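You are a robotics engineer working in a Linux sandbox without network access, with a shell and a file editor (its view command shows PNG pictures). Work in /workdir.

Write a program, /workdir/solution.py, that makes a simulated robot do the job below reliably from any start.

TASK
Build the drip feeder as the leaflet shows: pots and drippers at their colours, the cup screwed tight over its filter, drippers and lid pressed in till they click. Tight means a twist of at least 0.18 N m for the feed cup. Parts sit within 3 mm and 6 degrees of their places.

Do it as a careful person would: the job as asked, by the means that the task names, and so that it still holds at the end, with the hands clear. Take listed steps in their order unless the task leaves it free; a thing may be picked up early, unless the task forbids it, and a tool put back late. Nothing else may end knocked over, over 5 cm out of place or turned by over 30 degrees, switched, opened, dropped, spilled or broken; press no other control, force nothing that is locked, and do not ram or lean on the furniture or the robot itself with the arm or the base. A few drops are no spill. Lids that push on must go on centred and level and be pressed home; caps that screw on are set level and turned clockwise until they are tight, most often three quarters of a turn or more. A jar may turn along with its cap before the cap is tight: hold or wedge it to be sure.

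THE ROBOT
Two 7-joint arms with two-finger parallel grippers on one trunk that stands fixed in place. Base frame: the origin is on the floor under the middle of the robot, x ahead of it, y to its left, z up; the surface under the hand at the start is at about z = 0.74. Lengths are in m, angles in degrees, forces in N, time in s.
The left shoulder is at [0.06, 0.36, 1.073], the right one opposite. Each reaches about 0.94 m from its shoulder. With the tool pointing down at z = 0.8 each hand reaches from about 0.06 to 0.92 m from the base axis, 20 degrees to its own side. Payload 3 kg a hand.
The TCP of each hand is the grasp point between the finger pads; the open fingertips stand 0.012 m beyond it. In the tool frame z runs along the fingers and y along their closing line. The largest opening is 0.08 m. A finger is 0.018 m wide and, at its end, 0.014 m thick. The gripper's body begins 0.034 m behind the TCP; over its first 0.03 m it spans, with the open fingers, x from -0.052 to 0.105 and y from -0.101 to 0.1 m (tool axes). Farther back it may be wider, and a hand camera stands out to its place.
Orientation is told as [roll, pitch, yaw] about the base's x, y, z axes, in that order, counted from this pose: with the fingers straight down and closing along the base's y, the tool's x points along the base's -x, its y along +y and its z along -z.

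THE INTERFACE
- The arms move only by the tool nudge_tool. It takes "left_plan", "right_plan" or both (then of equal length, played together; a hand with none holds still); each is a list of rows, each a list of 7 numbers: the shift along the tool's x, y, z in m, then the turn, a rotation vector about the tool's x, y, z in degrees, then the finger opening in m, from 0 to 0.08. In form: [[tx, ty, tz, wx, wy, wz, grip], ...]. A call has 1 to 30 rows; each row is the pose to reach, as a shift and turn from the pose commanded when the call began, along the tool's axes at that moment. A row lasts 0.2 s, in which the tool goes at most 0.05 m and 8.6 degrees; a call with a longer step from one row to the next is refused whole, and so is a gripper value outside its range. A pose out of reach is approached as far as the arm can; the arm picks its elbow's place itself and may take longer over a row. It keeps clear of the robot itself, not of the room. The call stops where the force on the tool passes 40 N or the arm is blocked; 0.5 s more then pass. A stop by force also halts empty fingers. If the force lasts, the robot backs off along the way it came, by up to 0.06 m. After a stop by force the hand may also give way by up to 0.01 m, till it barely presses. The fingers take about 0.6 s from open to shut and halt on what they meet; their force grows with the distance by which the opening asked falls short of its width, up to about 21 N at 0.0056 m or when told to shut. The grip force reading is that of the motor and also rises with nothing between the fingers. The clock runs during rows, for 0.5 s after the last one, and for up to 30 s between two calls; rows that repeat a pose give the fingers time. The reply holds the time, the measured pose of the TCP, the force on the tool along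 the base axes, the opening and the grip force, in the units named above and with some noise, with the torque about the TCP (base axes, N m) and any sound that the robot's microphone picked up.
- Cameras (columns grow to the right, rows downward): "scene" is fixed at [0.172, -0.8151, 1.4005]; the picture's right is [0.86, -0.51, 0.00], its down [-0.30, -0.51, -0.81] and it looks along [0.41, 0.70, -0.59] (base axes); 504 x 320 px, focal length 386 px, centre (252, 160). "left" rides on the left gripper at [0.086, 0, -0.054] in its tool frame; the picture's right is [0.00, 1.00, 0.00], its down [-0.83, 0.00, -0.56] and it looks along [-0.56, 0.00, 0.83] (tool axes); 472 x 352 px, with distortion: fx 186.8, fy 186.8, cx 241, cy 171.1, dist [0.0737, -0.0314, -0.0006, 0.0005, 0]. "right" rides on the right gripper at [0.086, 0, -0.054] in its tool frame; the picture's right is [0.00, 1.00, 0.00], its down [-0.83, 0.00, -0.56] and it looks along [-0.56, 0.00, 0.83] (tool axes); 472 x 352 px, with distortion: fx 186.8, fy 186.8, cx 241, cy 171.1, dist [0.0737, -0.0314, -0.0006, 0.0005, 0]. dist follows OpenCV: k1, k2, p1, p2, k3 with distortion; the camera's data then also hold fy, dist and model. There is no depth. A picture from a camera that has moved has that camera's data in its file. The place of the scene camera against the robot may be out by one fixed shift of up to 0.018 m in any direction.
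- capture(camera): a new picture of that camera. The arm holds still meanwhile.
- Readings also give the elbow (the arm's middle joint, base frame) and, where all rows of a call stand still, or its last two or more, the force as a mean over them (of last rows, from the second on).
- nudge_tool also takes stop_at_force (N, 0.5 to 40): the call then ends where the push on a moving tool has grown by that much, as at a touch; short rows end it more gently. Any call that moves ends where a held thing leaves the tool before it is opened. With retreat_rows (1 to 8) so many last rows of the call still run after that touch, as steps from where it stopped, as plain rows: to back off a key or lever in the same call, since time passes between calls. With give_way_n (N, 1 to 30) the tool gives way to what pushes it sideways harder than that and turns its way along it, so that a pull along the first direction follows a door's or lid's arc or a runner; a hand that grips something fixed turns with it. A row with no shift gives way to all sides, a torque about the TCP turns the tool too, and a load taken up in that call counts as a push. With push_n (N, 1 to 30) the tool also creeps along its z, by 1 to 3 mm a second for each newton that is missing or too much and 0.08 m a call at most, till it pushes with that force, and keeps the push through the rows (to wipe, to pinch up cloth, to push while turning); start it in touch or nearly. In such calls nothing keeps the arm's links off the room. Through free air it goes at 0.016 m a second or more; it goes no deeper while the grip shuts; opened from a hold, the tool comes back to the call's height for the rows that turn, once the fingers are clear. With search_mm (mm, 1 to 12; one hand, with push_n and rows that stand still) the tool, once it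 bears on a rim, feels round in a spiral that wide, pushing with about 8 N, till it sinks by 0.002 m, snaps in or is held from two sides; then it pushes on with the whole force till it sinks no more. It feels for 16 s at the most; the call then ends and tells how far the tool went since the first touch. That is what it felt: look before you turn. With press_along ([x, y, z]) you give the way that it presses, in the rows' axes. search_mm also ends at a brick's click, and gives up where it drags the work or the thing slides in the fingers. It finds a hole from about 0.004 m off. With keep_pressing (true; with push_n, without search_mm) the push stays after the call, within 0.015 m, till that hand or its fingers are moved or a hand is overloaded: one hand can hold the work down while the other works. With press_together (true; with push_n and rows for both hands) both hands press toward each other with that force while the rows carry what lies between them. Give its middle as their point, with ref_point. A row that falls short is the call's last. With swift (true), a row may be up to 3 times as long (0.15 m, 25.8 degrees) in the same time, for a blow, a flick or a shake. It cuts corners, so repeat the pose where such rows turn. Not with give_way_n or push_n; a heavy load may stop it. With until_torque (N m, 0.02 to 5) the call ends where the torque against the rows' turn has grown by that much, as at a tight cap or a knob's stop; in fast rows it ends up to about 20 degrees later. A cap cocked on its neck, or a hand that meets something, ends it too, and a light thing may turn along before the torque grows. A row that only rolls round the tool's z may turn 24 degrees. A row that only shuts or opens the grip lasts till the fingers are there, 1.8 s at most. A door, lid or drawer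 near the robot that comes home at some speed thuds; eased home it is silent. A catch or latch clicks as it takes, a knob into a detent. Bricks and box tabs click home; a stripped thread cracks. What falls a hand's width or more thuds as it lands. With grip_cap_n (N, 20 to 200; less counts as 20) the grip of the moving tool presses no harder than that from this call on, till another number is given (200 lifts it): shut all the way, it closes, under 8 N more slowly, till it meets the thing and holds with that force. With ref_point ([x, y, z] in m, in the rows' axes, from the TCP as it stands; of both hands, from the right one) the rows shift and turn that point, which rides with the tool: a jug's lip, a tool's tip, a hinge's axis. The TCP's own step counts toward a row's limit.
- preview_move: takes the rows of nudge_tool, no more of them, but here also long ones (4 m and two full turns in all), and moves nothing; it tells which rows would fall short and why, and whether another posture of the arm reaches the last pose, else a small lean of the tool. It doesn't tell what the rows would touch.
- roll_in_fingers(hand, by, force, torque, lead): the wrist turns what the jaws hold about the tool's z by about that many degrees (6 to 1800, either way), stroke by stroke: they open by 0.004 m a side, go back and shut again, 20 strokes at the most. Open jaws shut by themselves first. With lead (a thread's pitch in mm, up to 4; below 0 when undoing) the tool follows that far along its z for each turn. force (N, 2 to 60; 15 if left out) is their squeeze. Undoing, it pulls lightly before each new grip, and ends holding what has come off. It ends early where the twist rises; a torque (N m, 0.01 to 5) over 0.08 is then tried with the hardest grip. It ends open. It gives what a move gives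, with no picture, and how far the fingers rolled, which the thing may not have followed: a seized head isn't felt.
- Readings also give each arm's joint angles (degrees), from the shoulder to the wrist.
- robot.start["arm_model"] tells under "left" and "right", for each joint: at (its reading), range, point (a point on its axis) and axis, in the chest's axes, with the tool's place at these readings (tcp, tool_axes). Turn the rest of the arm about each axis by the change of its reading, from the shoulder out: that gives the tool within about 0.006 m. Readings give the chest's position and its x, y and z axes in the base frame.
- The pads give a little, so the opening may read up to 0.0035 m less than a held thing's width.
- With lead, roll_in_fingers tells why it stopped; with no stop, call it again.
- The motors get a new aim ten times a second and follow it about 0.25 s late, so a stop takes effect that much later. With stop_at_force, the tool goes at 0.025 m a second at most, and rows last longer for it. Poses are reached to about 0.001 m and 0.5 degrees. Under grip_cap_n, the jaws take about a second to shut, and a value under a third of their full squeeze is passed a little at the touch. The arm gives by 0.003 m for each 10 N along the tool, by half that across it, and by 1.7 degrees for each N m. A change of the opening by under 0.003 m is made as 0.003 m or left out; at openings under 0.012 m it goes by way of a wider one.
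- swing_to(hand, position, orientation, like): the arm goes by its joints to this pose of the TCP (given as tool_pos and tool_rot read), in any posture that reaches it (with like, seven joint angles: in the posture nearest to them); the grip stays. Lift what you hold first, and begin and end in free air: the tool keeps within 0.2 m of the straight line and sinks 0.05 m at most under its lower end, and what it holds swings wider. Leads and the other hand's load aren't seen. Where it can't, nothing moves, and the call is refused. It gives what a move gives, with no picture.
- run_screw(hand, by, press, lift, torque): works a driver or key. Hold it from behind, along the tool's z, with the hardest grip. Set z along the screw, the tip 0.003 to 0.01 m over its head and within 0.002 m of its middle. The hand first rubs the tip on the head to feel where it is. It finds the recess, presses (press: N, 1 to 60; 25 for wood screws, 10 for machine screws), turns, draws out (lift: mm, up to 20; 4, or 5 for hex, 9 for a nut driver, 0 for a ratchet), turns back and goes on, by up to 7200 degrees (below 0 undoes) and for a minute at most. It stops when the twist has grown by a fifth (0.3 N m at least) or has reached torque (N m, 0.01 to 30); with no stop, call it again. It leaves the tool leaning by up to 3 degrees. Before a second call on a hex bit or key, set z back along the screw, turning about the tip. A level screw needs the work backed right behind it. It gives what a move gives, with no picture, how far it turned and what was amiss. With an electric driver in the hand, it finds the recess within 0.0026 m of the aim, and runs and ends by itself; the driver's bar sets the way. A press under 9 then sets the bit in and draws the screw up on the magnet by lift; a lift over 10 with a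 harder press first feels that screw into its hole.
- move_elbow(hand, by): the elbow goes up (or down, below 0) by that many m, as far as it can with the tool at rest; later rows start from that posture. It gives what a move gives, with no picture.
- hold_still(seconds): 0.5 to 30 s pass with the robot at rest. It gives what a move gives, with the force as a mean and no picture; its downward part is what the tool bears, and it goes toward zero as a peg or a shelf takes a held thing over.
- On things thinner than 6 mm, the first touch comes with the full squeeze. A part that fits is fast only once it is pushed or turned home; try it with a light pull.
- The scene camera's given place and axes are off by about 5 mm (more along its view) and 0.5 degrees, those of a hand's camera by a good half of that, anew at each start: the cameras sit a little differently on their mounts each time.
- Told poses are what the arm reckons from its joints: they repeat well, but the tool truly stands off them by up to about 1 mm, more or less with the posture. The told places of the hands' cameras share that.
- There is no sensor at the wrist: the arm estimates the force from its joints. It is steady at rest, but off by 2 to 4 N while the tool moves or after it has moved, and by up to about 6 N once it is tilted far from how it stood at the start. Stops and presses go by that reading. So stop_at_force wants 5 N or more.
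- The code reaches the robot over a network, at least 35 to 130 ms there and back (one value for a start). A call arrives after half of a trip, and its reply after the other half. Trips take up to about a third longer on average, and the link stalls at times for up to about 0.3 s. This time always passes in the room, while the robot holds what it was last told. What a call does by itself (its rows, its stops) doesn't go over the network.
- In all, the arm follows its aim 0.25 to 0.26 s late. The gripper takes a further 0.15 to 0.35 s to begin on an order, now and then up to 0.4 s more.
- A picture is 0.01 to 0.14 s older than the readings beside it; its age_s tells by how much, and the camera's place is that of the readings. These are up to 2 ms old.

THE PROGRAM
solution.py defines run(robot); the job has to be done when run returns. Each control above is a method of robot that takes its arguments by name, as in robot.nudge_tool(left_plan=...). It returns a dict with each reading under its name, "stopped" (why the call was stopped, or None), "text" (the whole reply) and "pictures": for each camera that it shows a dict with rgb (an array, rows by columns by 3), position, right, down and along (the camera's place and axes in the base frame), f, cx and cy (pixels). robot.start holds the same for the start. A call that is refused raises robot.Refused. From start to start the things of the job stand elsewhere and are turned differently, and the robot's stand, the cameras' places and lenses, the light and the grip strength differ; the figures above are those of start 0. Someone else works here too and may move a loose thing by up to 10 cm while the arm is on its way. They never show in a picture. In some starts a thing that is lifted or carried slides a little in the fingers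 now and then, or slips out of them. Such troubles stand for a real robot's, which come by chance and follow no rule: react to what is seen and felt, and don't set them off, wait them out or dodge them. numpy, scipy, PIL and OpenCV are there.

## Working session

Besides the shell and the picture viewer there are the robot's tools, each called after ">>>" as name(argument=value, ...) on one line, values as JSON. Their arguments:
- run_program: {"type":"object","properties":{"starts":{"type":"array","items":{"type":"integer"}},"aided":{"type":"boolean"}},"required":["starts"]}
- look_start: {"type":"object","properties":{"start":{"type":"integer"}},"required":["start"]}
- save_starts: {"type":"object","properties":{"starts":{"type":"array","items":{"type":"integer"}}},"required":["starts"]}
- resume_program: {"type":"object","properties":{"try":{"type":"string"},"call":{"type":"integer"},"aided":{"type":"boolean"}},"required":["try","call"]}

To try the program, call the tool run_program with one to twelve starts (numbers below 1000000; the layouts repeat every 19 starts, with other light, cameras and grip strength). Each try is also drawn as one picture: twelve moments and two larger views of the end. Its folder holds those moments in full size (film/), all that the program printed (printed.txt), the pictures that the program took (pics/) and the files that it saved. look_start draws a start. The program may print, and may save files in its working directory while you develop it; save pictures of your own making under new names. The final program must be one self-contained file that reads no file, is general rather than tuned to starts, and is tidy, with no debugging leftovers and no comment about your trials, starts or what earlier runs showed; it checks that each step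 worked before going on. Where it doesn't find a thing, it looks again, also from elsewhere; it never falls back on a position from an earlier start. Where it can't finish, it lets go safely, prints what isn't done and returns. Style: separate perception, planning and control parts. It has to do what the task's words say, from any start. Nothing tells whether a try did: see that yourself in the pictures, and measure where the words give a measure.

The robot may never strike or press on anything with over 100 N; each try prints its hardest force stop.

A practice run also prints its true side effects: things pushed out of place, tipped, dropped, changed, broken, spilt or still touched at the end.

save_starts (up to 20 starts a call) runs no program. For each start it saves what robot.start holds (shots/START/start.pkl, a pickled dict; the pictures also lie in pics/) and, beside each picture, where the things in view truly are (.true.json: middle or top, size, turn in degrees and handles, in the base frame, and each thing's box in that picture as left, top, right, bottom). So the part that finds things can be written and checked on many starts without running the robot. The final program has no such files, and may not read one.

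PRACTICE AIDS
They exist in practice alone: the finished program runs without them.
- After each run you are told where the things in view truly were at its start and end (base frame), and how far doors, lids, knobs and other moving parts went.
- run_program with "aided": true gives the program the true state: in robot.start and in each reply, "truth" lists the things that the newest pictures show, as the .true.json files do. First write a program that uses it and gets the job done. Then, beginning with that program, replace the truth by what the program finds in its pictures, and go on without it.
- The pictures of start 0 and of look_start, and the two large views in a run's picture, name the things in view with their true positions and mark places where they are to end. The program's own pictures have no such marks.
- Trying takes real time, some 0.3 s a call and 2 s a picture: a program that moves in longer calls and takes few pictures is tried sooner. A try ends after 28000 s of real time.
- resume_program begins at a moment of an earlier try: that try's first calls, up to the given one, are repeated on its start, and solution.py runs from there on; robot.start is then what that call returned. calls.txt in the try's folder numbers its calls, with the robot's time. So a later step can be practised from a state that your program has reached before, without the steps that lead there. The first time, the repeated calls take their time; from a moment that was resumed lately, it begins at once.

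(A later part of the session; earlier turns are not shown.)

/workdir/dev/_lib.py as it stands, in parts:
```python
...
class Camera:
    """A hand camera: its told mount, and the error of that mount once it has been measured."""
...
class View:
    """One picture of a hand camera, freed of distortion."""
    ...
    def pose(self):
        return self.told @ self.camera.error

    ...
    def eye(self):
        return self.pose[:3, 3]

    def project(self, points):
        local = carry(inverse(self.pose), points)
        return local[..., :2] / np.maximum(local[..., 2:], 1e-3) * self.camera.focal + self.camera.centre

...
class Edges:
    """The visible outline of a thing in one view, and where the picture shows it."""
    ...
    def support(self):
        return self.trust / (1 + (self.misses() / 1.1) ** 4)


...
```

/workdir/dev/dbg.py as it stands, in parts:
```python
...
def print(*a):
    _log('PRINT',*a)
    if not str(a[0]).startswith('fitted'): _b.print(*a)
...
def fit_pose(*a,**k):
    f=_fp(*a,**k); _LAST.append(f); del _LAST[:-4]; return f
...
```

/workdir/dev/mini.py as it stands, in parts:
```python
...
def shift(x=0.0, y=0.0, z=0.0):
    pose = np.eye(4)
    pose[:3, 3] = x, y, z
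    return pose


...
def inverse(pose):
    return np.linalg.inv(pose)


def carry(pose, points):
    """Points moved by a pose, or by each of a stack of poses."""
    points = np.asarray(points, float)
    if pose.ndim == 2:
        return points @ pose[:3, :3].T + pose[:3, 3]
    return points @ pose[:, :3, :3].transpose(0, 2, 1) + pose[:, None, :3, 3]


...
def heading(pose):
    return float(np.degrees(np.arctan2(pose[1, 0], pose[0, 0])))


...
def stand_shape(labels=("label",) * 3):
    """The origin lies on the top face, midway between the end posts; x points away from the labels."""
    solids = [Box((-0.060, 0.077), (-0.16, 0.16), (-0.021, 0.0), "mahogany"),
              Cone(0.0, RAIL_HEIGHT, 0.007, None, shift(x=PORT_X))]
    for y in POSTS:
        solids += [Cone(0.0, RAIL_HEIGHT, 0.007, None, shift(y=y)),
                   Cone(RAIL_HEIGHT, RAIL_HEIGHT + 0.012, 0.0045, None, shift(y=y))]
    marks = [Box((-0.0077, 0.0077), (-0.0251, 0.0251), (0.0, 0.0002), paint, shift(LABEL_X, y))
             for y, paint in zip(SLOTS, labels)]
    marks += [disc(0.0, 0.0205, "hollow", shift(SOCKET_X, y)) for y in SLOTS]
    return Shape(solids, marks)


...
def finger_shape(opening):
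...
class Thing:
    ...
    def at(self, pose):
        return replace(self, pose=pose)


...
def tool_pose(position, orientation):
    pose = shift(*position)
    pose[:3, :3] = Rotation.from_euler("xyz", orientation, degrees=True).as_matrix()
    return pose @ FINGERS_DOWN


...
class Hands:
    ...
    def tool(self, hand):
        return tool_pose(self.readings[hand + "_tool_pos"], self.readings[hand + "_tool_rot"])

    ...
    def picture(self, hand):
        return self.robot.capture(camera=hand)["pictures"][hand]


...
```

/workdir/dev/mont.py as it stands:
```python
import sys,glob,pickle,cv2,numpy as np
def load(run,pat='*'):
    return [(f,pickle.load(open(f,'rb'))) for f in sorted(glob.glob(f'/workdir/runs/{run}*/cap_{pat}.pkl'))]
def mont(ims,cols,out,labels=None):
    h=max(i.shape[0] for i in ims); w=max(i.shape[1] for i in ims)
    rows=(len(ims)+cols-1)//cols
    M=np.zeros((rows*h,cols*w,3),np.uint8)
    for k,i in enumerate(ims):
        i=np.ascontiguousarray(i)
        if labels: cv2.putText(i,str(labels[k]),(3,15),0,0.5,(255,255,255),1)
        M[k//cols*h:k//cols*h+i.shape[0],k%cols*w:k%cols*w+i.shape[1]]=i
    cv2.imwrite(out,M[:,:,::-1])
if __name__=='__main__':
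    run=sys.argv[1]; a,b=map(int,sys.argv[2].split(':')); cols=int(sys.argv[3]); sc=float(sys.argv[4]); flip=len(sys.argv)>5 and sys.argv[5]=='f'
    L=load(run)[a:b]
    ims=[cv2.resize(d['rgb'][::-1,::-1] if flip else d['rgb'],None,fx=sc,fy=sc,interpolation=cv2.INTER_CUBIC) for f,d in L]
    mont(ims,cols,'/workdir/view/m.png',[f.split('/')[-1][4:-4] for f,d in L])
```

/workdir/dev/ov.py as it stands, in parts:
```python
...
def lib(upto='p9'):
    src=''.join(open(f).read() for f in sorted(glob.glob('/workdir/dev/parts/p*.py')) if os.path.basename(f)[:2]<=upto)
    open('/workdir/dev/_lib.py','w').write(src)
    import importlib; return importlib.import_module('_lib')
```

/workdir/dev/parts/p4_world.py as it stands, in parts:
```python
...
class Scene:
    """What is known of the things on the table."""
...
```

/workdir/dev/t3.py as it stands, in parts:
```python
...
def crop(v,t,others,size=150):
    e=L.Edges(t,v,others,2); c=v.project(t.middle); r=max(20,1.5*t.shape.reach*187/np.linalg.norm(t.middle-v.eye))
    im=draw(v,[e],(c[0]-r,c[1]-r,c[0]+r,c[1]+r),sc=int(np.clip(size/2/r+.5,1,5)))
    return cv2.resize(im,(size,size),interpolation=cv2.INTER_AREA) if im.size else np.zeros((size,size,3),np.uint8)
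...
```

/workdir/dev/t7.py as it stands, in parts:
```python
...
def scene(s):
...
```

```bash
cd /workdir/dev; cat ov.py | head -20; cat > rp.py <<'E'
import pickle,glob,numpy as np,cv2
from ov import lib
L=lib()
def r(x,k=1e3,d=1): return str((np.asarray(x,float)*k).round(d).tolist()).replace(' ','')
class Run:
    def __init__(s,name):
        s.name=name; s.d=d=pickle.load(open(f'/workdir/runs/{name}/rec.pkl','rb')); st=d['start']; s.rec=d['rec']
        s.cams={}
        for h in L.HANDS:
            c=L.Camera(st['pictures'][h],L.tool_pose(st[h+'_tool_pos'],st[h+'_tool_rot']))
            if h in d['cams']: c.error,c.balance=d['cams'][h]
            s.cams[h]=c
        s.scene=L.Scene(L.Thing('stand',L.stand_shape(L.COLOURS),'mahogany',np.eye(4)),L.COLOURS)
        s.by={t.name:t for t in (s.scene.stand,s.scene.board,s.scene.leaflet,*s.scene.parts)}
    def view(s,n):
        e=s.d['views'][n]; v=L.View.__new__(L.View); v.camera=s.cams[e['hand']]; v.told=e['told']; v.tool=v.told@L.inverse(v.camera.mount)
        v.fingers=L.Thing('fingers',L.finger_shape(e['opening']),pose=v.tool); v.rgb=cv2.imdecode(e['png'],1).astype(np.float32); v.maps={}; v.n=n; v.hand=e['hand']; return v
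    def get(s,e):
        return s.by[e['name']].at(e['pose']),[s.view(n) for n in e['views']],[s.by[n].at(p) for n,p in e['others'] if p is not None]
def truth(e,name=None):
    name=name or e['name']
    for n,t in e['truth'].items():
        if all(w in n for w in name.split()) and (name!='cup' or 'lid' not in n) and 'centre' in t: return t
def runs(*pats): return [Run(p.split('/')[-2]) for pat in pats for p in sorted(glob.glob(f'/workdir/runs/{pat}/rec.pkl'))]
def draw(things,v,others=(),sc=2,crop=None):
    im=cv2.resize((255*(v.rgb.clip(0,255)/255)**.75).astype(np.uint8),None,fx=sc,fy=sc,interpolation=cv2.INTER_CUBIC)
    for t in things:
        e=L.Edges(t,v,[o for o in others if o.name!=t.name],2)
        for a,tr,u in zip(v.project(L.carry(t.pose,e.points)),e.trust,e.support()):
            cv2.circle(im,tuple(int(c) for c in ((a+.5)*sc-.5).round()),1,(0,255,0) if u>.5 else (255,0,255) if tr>.3 else (0,128,255),-1)
    if crop:
        c=v.project(things[0].middle); x=int(np.clip(c[0]*sc-crop[0]/2,0,im.shape[1]-crop[0])); y=int(np.clip(c[1]*sc-crop[1]/2,0,im.shape[0]-crop[1])); im=im[y:y+crop[1],x:x+crop[0]]
    return im
E
cat > r1.py <<'E'
from rp import *
for R in runs('015*','016*'):
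    print(R.name)
    for e in R.rec:
        if e['kind']=='base' and e['name']=='stand':
            t,vs,o=R.get(e); b=truth(e,'board')['centre']; st=truth(e,'stand')['centre']; true=np.array([st[0]-.0085,st[1],.773])
            t=t.at(L.shift(*true))
            out=[]
            for d in ((0,0,0),(.002,.001,0),(-.002,-.001,0)):
                f=L.fit_pose(t.at(L.shift(*d)@t.pose),vs,o,L.BASE_SPREADS,(7,4,2,2)); out.append(r(f.pose[:3,3]-true))
            print('  ',e['views'][-1],len(vs),vs[0].hand[0],o[-1].name[-4:],f'{f.share:.2f} {f.seen:.2f}',*out,round(L.heading(f.pose),2))
E
export OMP_NUM_THREADS=1 OPENBLAS_NUM_THREADS=1; ls ../runs/01[56]*/rec.pkl; python3 r1.py > /tmp/a.txt; wc -l /tmp/a.txt; grep -v "pot\|red\|low" /tmp/a.txt | head -40
```

```text
import sys,os,glob,pickle,cv2,numpy as np
sys.path.insert(0,'/workdir/dev')
np.set_printoptions(precision=4,suppress=True,linewidth=170)
from mont import mont,load
def lib(upto='p9'):
    src=''.join(open(f).read() for f in sorted(glob.glob('/workdir/dev/parts/p*.py')) if os.path.basename(f)[:2]<=upto)
    open('/workdir/dev/_lib.py','w').write(src)
    import importlib; return importlib.import_module('_lib')
../runs/016_start14/rec.pkl
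../runs/016_start3/rec.pkl
../runs/016_start4/rec.pkl
../runs/016_start6/rec.pkl
65 /tmp/a.txt
016_start14
   92 3 r lid 0.88 3.45 [-1.2,-0.4,-0.1] [-1.2,-0.4,-0.1] [-1.2,-0.4,-0.1] -0.03
   177 1 r rail 0.76 0.52 [-5.7,-1.3,-0.5] [-5.7,-1.3,-0.5] [-5.7,-1.3,-0.6] -0.03
   180 1 r rail 0.71 0.49 [-6.4,-0.9,-0.1] [-1.9,-0.8,-0.1] [-6.4,-1.0,-0.1] -0.03
   191 1 r rail 0.85 0.57 [-4.8,-0.8,-0.3] [-4.8,-0.7,-0.3] [-4.9,-0.8,-0.3] -0.05
   194 1 r rail 0.76 0.52 [-6.0,-0.4,-0.3] [-6.0,-0.4,-0.3] [-6.0,-0.5,-0.3] -0.06
   232 1 r rail 0.81 0.57 [-5.0,-1.1,-0.2] [-5.0,-1.0,-0.2] [-5.0,-1.1,-0.2] -0.08
   235 1 r rail 0.71 0.50 [-6.1,-1.0,-0.2] [-1.6,-0.8,-0.2] [-6.1,-1.0,-0.2] -0.1
   247 1 r rail 0.85 0.58 [-5.1,-1.0,-0.2] [-5.1,-1.0,-0.2] [-5.1,-1.0,-0.2] -0.08
   250 1 r rail 0.78 0.53 [-5.8,-0.6,-0.4] [-4.2,-1.0,-0.3] [-5.8,-0.7,-0.4] -0.09
   287 1 r rail 0.83 0.57 [-5.1,-0.9,-0.4] [-5.1,-0.8,-0.4] [-5.1,-0.9,-0.4] -0.13
   290 1 r rail 0.75 0.53 [-6.3,-1.1,-0.3] [-3.9,-1.1,-0.2] [-6.3,-1.2,-0.3] -0.07
   300 1 r rail 0.81 0.56 [-5.1,-1.0,-0.3] [-5.1,-0.9,-0.3] [-5.1,-1.0,-0.3] -0.08
   303 1 r rail 0.75 0.50 [-5.9,-0.9,-0.4] [-1.7,-0.8,-0.5] [-5.9,-1.0,-0.4] -0.08
   342 1 r rail 0.92 1.08 [-0.8,-0.3,-0.2] [-0.8,-0.3,-0.2] [-0.8,-0.3,-0.2] -0.0
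   345 1 r rail 0.87 1.04 [-0.7,0.2,-0.4] [-0.7,0.2,-0.4] [-0.7,0.2,-0.4] 0.03
016_start3
   95 3 r lid 0.79 3.10 [-1.5,0.0,-0.1] [-1.5,0.0,-0.1] [-1.5,0.0,-0.1] -0.1
   179 1 r rail 0.57 0.58 [-1.9,1.4,-0.2] [-1.9,1.4,-0.2] [-1.9,1.4,-0.2] 0.36
   182 1 r rail 0.56 0.56 [-2.6,1.3,-0.6] [-2.6,1.3,-0.6] [-2.6,1.2,-0.6] 0.15
   548 4 r lid 0.62 1.76 [1.1,0.3,-0.2] [1.1,0.3,-0.2] [1.1,0.3,-0.2] 0.44
016_start4
   89 3 l lid 0.75 2.93 [1.4,-0.9,-0.3] [1.4,-0.9,-0.3] [1.4,-0.9,-0.3] 0.12
   216 1 r rail 0.79 0.43 [0.0,1.6,0.1] [0.1,1.6,0.1] [0.0,1.6,0.1] -0.5
   219 1 r rail 0.85 0.57 [0.1,1.1,0.1] [0.1,1.1,0.1] [0.1,1.1,0.1] -0.5
016_start6
   93 3 l lid 0.71 2.79 [1.0,-0.7,0.2] [1.0,-0.7,0.2] [0.9,-0.7,0.2] -0.01
   160 3 l lid 0.71 2.72 [0.9,-0.7,0.1] [0.9,-0.7,0.0] [0.9,-0.7,0.1] 0.02
   208 3 l lid 0.72 2.78 [0.5,-0.7,0.1] [0.6,-0.7,0.1] [0.5,-0.7,0.1] 0.1
   273 3 l lid 0.72 2.75 [1.0,-0.9,0.1] [1.0,-0.9,0.1] [1.0,-0.9,0.1] 0.05
   357 3 l lid 0.72 2.81 [1.0,-0.9,0.1] [1.0,-0.9,0.1] [1.0,-0.9,0.1] 0.01
   404 3 l lid 0.72 2.77 [1.0,-0.9,0.1] [1.0,-0.9,0.1] [1.0,-0.9,0.1] 0.05
```

```bash
cd /workdir/dev; export OMP_NUM_THREADS=1 OPENBLAS_NUM_THREADS=1; cat > r2.py <<'E'
from rp import *
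import sys
ims=[];tags=[]
for R in runs(*sys.argv[2].split(',')):
    for e in R.rec:
        if e['kind']==sys.argv[3] and sys.argv[1] in e['name']:
            t,vs,o=R.get(e)
            f=L.fit_pose(t,vs,o,[.002,.001,.002,.05,.05,.05],(4,2,2),vs[0].tool)
            ims.append(draw([t.at(f.pose)],vs[-1],o,sc=3,crop=(470,470))); tags.append(f"{R.name} {e['views'][-1]} {f.share:.2f} {r((L.inverse(vs[0].tool)@f.pose-L.inverse(vs[0].tool)@t.pose)[:3,3])}")
k=int(sys.argv[4]) if len(sys.argv)>4 else 1
mont(ims[::k][:12],4,'/workdir/view/m.png',tags[::k][:12])
E
sed -i 's/^from ov import lib/from ov import lib,mont/' rp.py; python3 r2.py lid '016*' held
```

```text
(no output)
```

View /workdir/view/m.png

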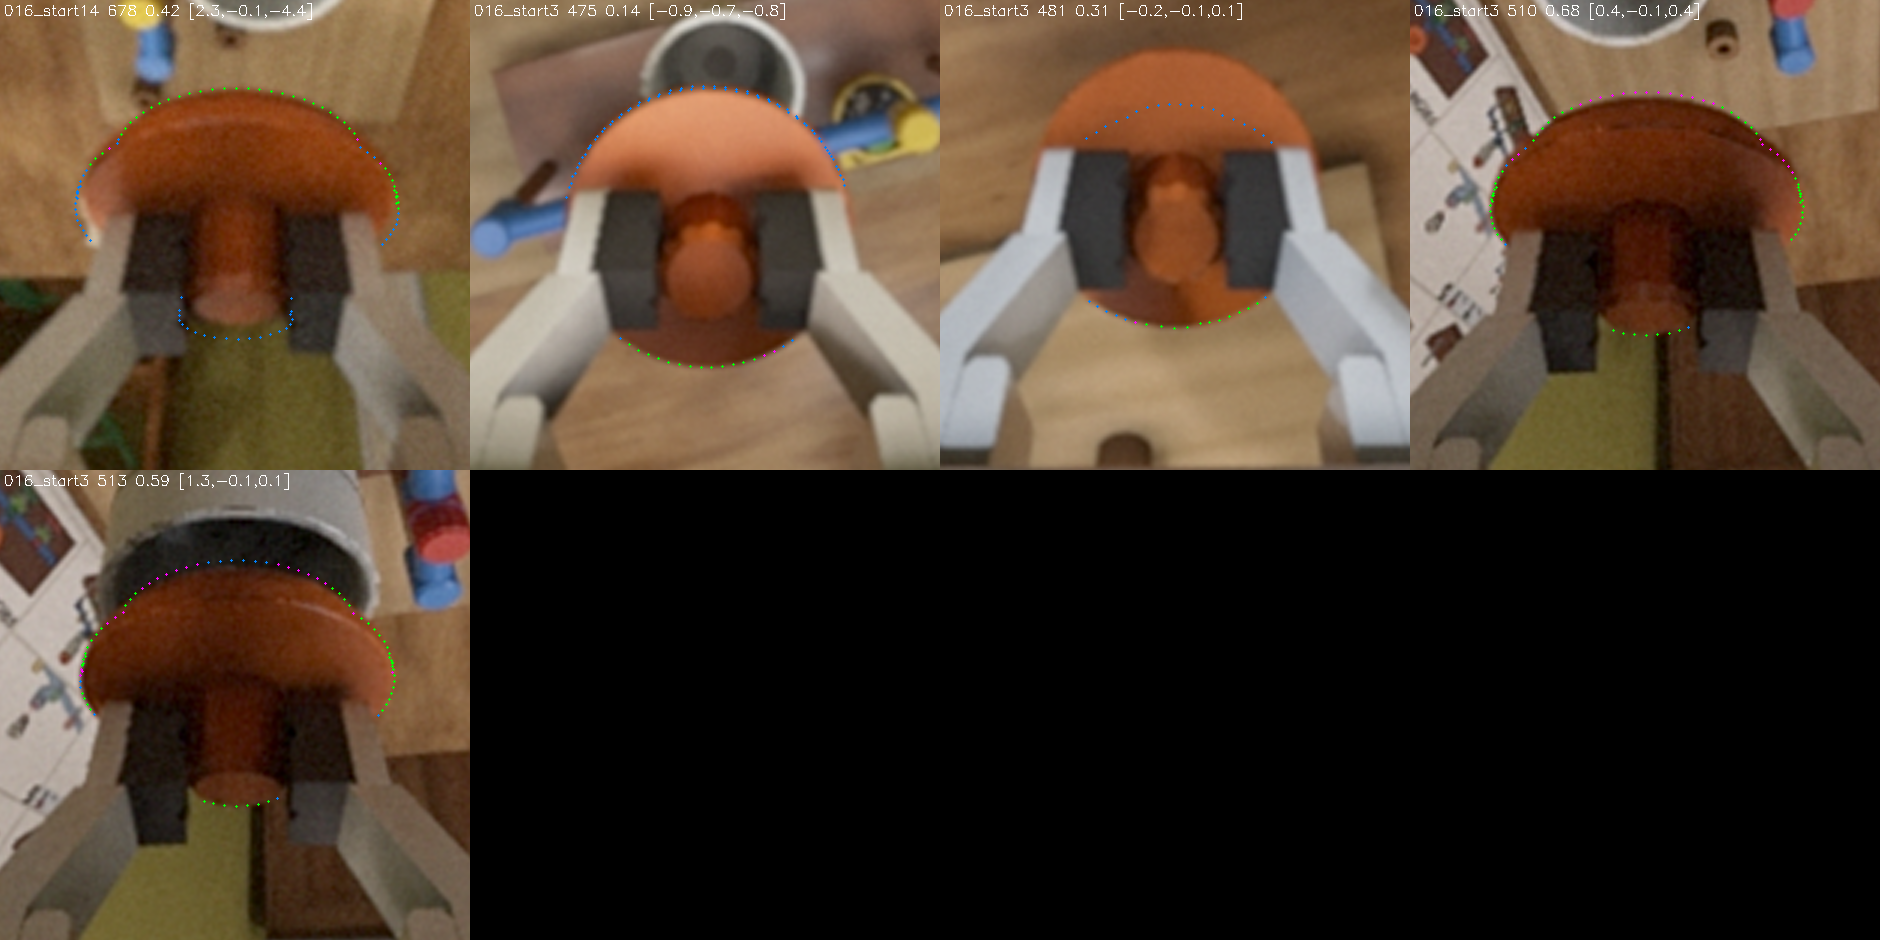

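```bash
cd /workdir/dev; export OMP_NUM_THREADS=1 OPENBLAS_NUM_THREADS=1; grep -v "remeasure board\|slide miss" ../runs/016_start6/log.txt | grep "seated\|search red pot\|PRINT" | cut -c1-150 | head -24; cat > r3.py <<'E'
from rp import *
import sys
ims=[];tags=[]
for R in runs(*sys.argv[2].split(',')):
    for e in R.rec:
        if e['kind']=='seat' and sys.argv[1] in e['name'] and len(e['views'])>1:
            t,vs,o=R.get(e)
            for v in vs[:3]:
                f=L.fit_pose(t,[v],o,[.001,.001,.0001,.05,.05,.05],(3,2,2))
                ims.append(draw([t.at(f.pose)],v,o,sc=4,crop=(470,400))); tags.append(f"{R.name} {v.n} {f.share:.2f} {r((f.pose-t.pose)[:3,3])}")
k=int(sys.argv[3])
mont(ims[::k][:12],4,'/workdir/view/m.png',tags[::k][:12])
E
python3 r3.py pot '016*' 2
```

```text
[50 55s]  search red pot 0.75 [0.614,-0.168,0.789] 0 ERR[0.9,-0.4,1.8] tilt 0.1/0
[84 125s]   seated red pot False 0.62 0.07 [-1.0,5.3,4.7] 2.8 ERR[1.8,-1.7,-0.4] tilt 0.6/0
[94 138s]   seated red pot False 0.64 0.23 [-0.6,0.9,3.4] 3.7 ERR[1.7,-0.6,-0.2] tilt 0.3/0
[94 138s] PRINT red pot: it is not seen in its seat
[102 146s]  search red pot 0.58 [0.681,0.135,0.81] 0 ERR[-0.9,-0.5,14.9] tilt 0.0/0
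[110 158s] PRINT red pot: it is no longer where it was
[120 169s]  search red pot 0.87 [0.682,0.135,0.802] 3 ERR[0.4,-0.0,6.9] tilt 2.8/0
[151 220s]   seated red pot False 0.6 0.07 [-2.0,3.6,6.4] 2.2 ERR[1.7,-1.0,-0.3] tilt 0.6/0
[161 233s]   seated red pot False 0.68 0.23 [-0.9,0.5,2.9] 1.7 ERR[1.5,0.4,-0.2] tilt 0.2/0
[161 233s] PRINT red pot: it is not seen in its seat
[169 241s]  search red pot 0.82 [0.682,0.134,0.802] 3 ERR[-0.3,0.1,6.9] tilt 2.9/0
[200 297s]   seated red pot False 0.56 0.07 [-1.9,3.8,3.6] 1.5 ERR[1.7,-0.6,-0.2] tilt 0.5/0
[209 309s]   seated red pot False 0.64 0.22 [-0.5,-0.1,3.0] 1.2 ERR[1.0,0.4,-0.2] tilt 0.3/0
[209 309s] PRINT red pot: it is not seen in its seat
[217 316s]  search red pot 0.84 [0.682,0.134,0.802] 4 ERR[-0.4,0.2,6.8] tilt 4.1/0
[243 360s] PRINT red pot: it stuck 18 mm over its seat
[264 389s]   seated red pot False 0.62 0.07 [-1.3,2.6,5.1] 0.4 ERR[1.4,-0.9,-0.3] tilt 0.9/0
[274 402s]   seated red pot False 0.7 0.25 [-1.2,0.4,3.5] 0.3 ERR[1.5,0.2,-0.3] tilt 0.3/0
[274 402s] PRINT red pot: it is not seen in its seat
[282 409s]  search red pot 0.57 [0.681,0.133,0.81] 0 ERR[-0.9,-0.5,15.2] tilt 0.0/0
[290 423s] PRINT red pot: it is no longer where it was
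[300 433s]  search red pot 0.55 [0.681,0.134,0.81] 0 ERR[-1.1,-0.4,15.2] tilt 0.0/0
[308 447s] PRINT red pot: it is no longer where it was
[318 458s]  search red pot 0.83 [0.681,0.134,0.802] 3 ERR[-0.7,0.1,7.1] tilt 3.5/0
```

View /workdir/view/m.png

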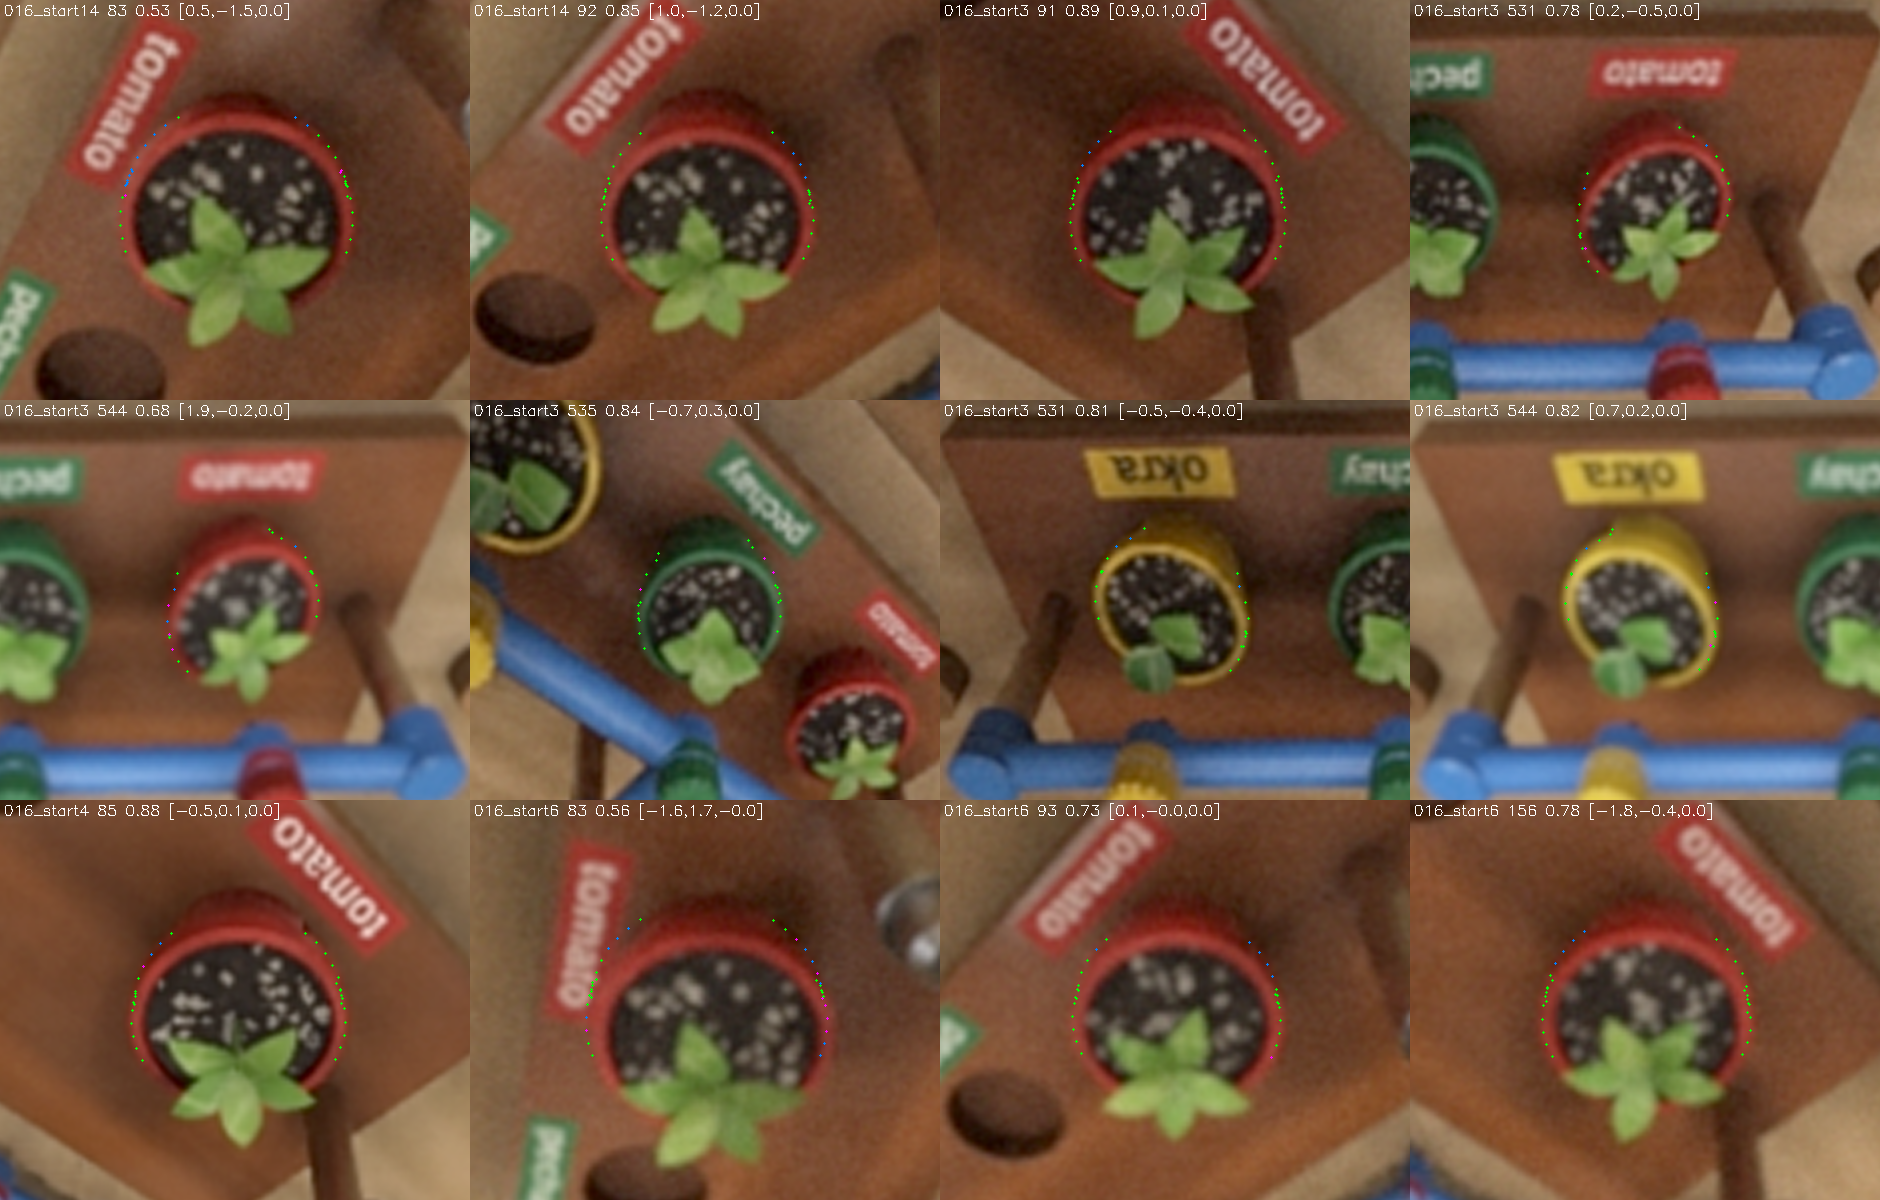

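```bash
cd /workdir/dev; export OMP_NUM_THREADS=1 OPENBLAS_NUM_THREADS=1; sed -i "s/sys.argv\[1\] in e\['name'\]:/any(w in e['name'] for w in sys.argv[1].split(',')):/; s/sc=3,crop=(470,470)/sc=2,crop=(470,470)/" r2.py; python3 r2.py cup,filter '016*' held
```

```text
(no output)
```

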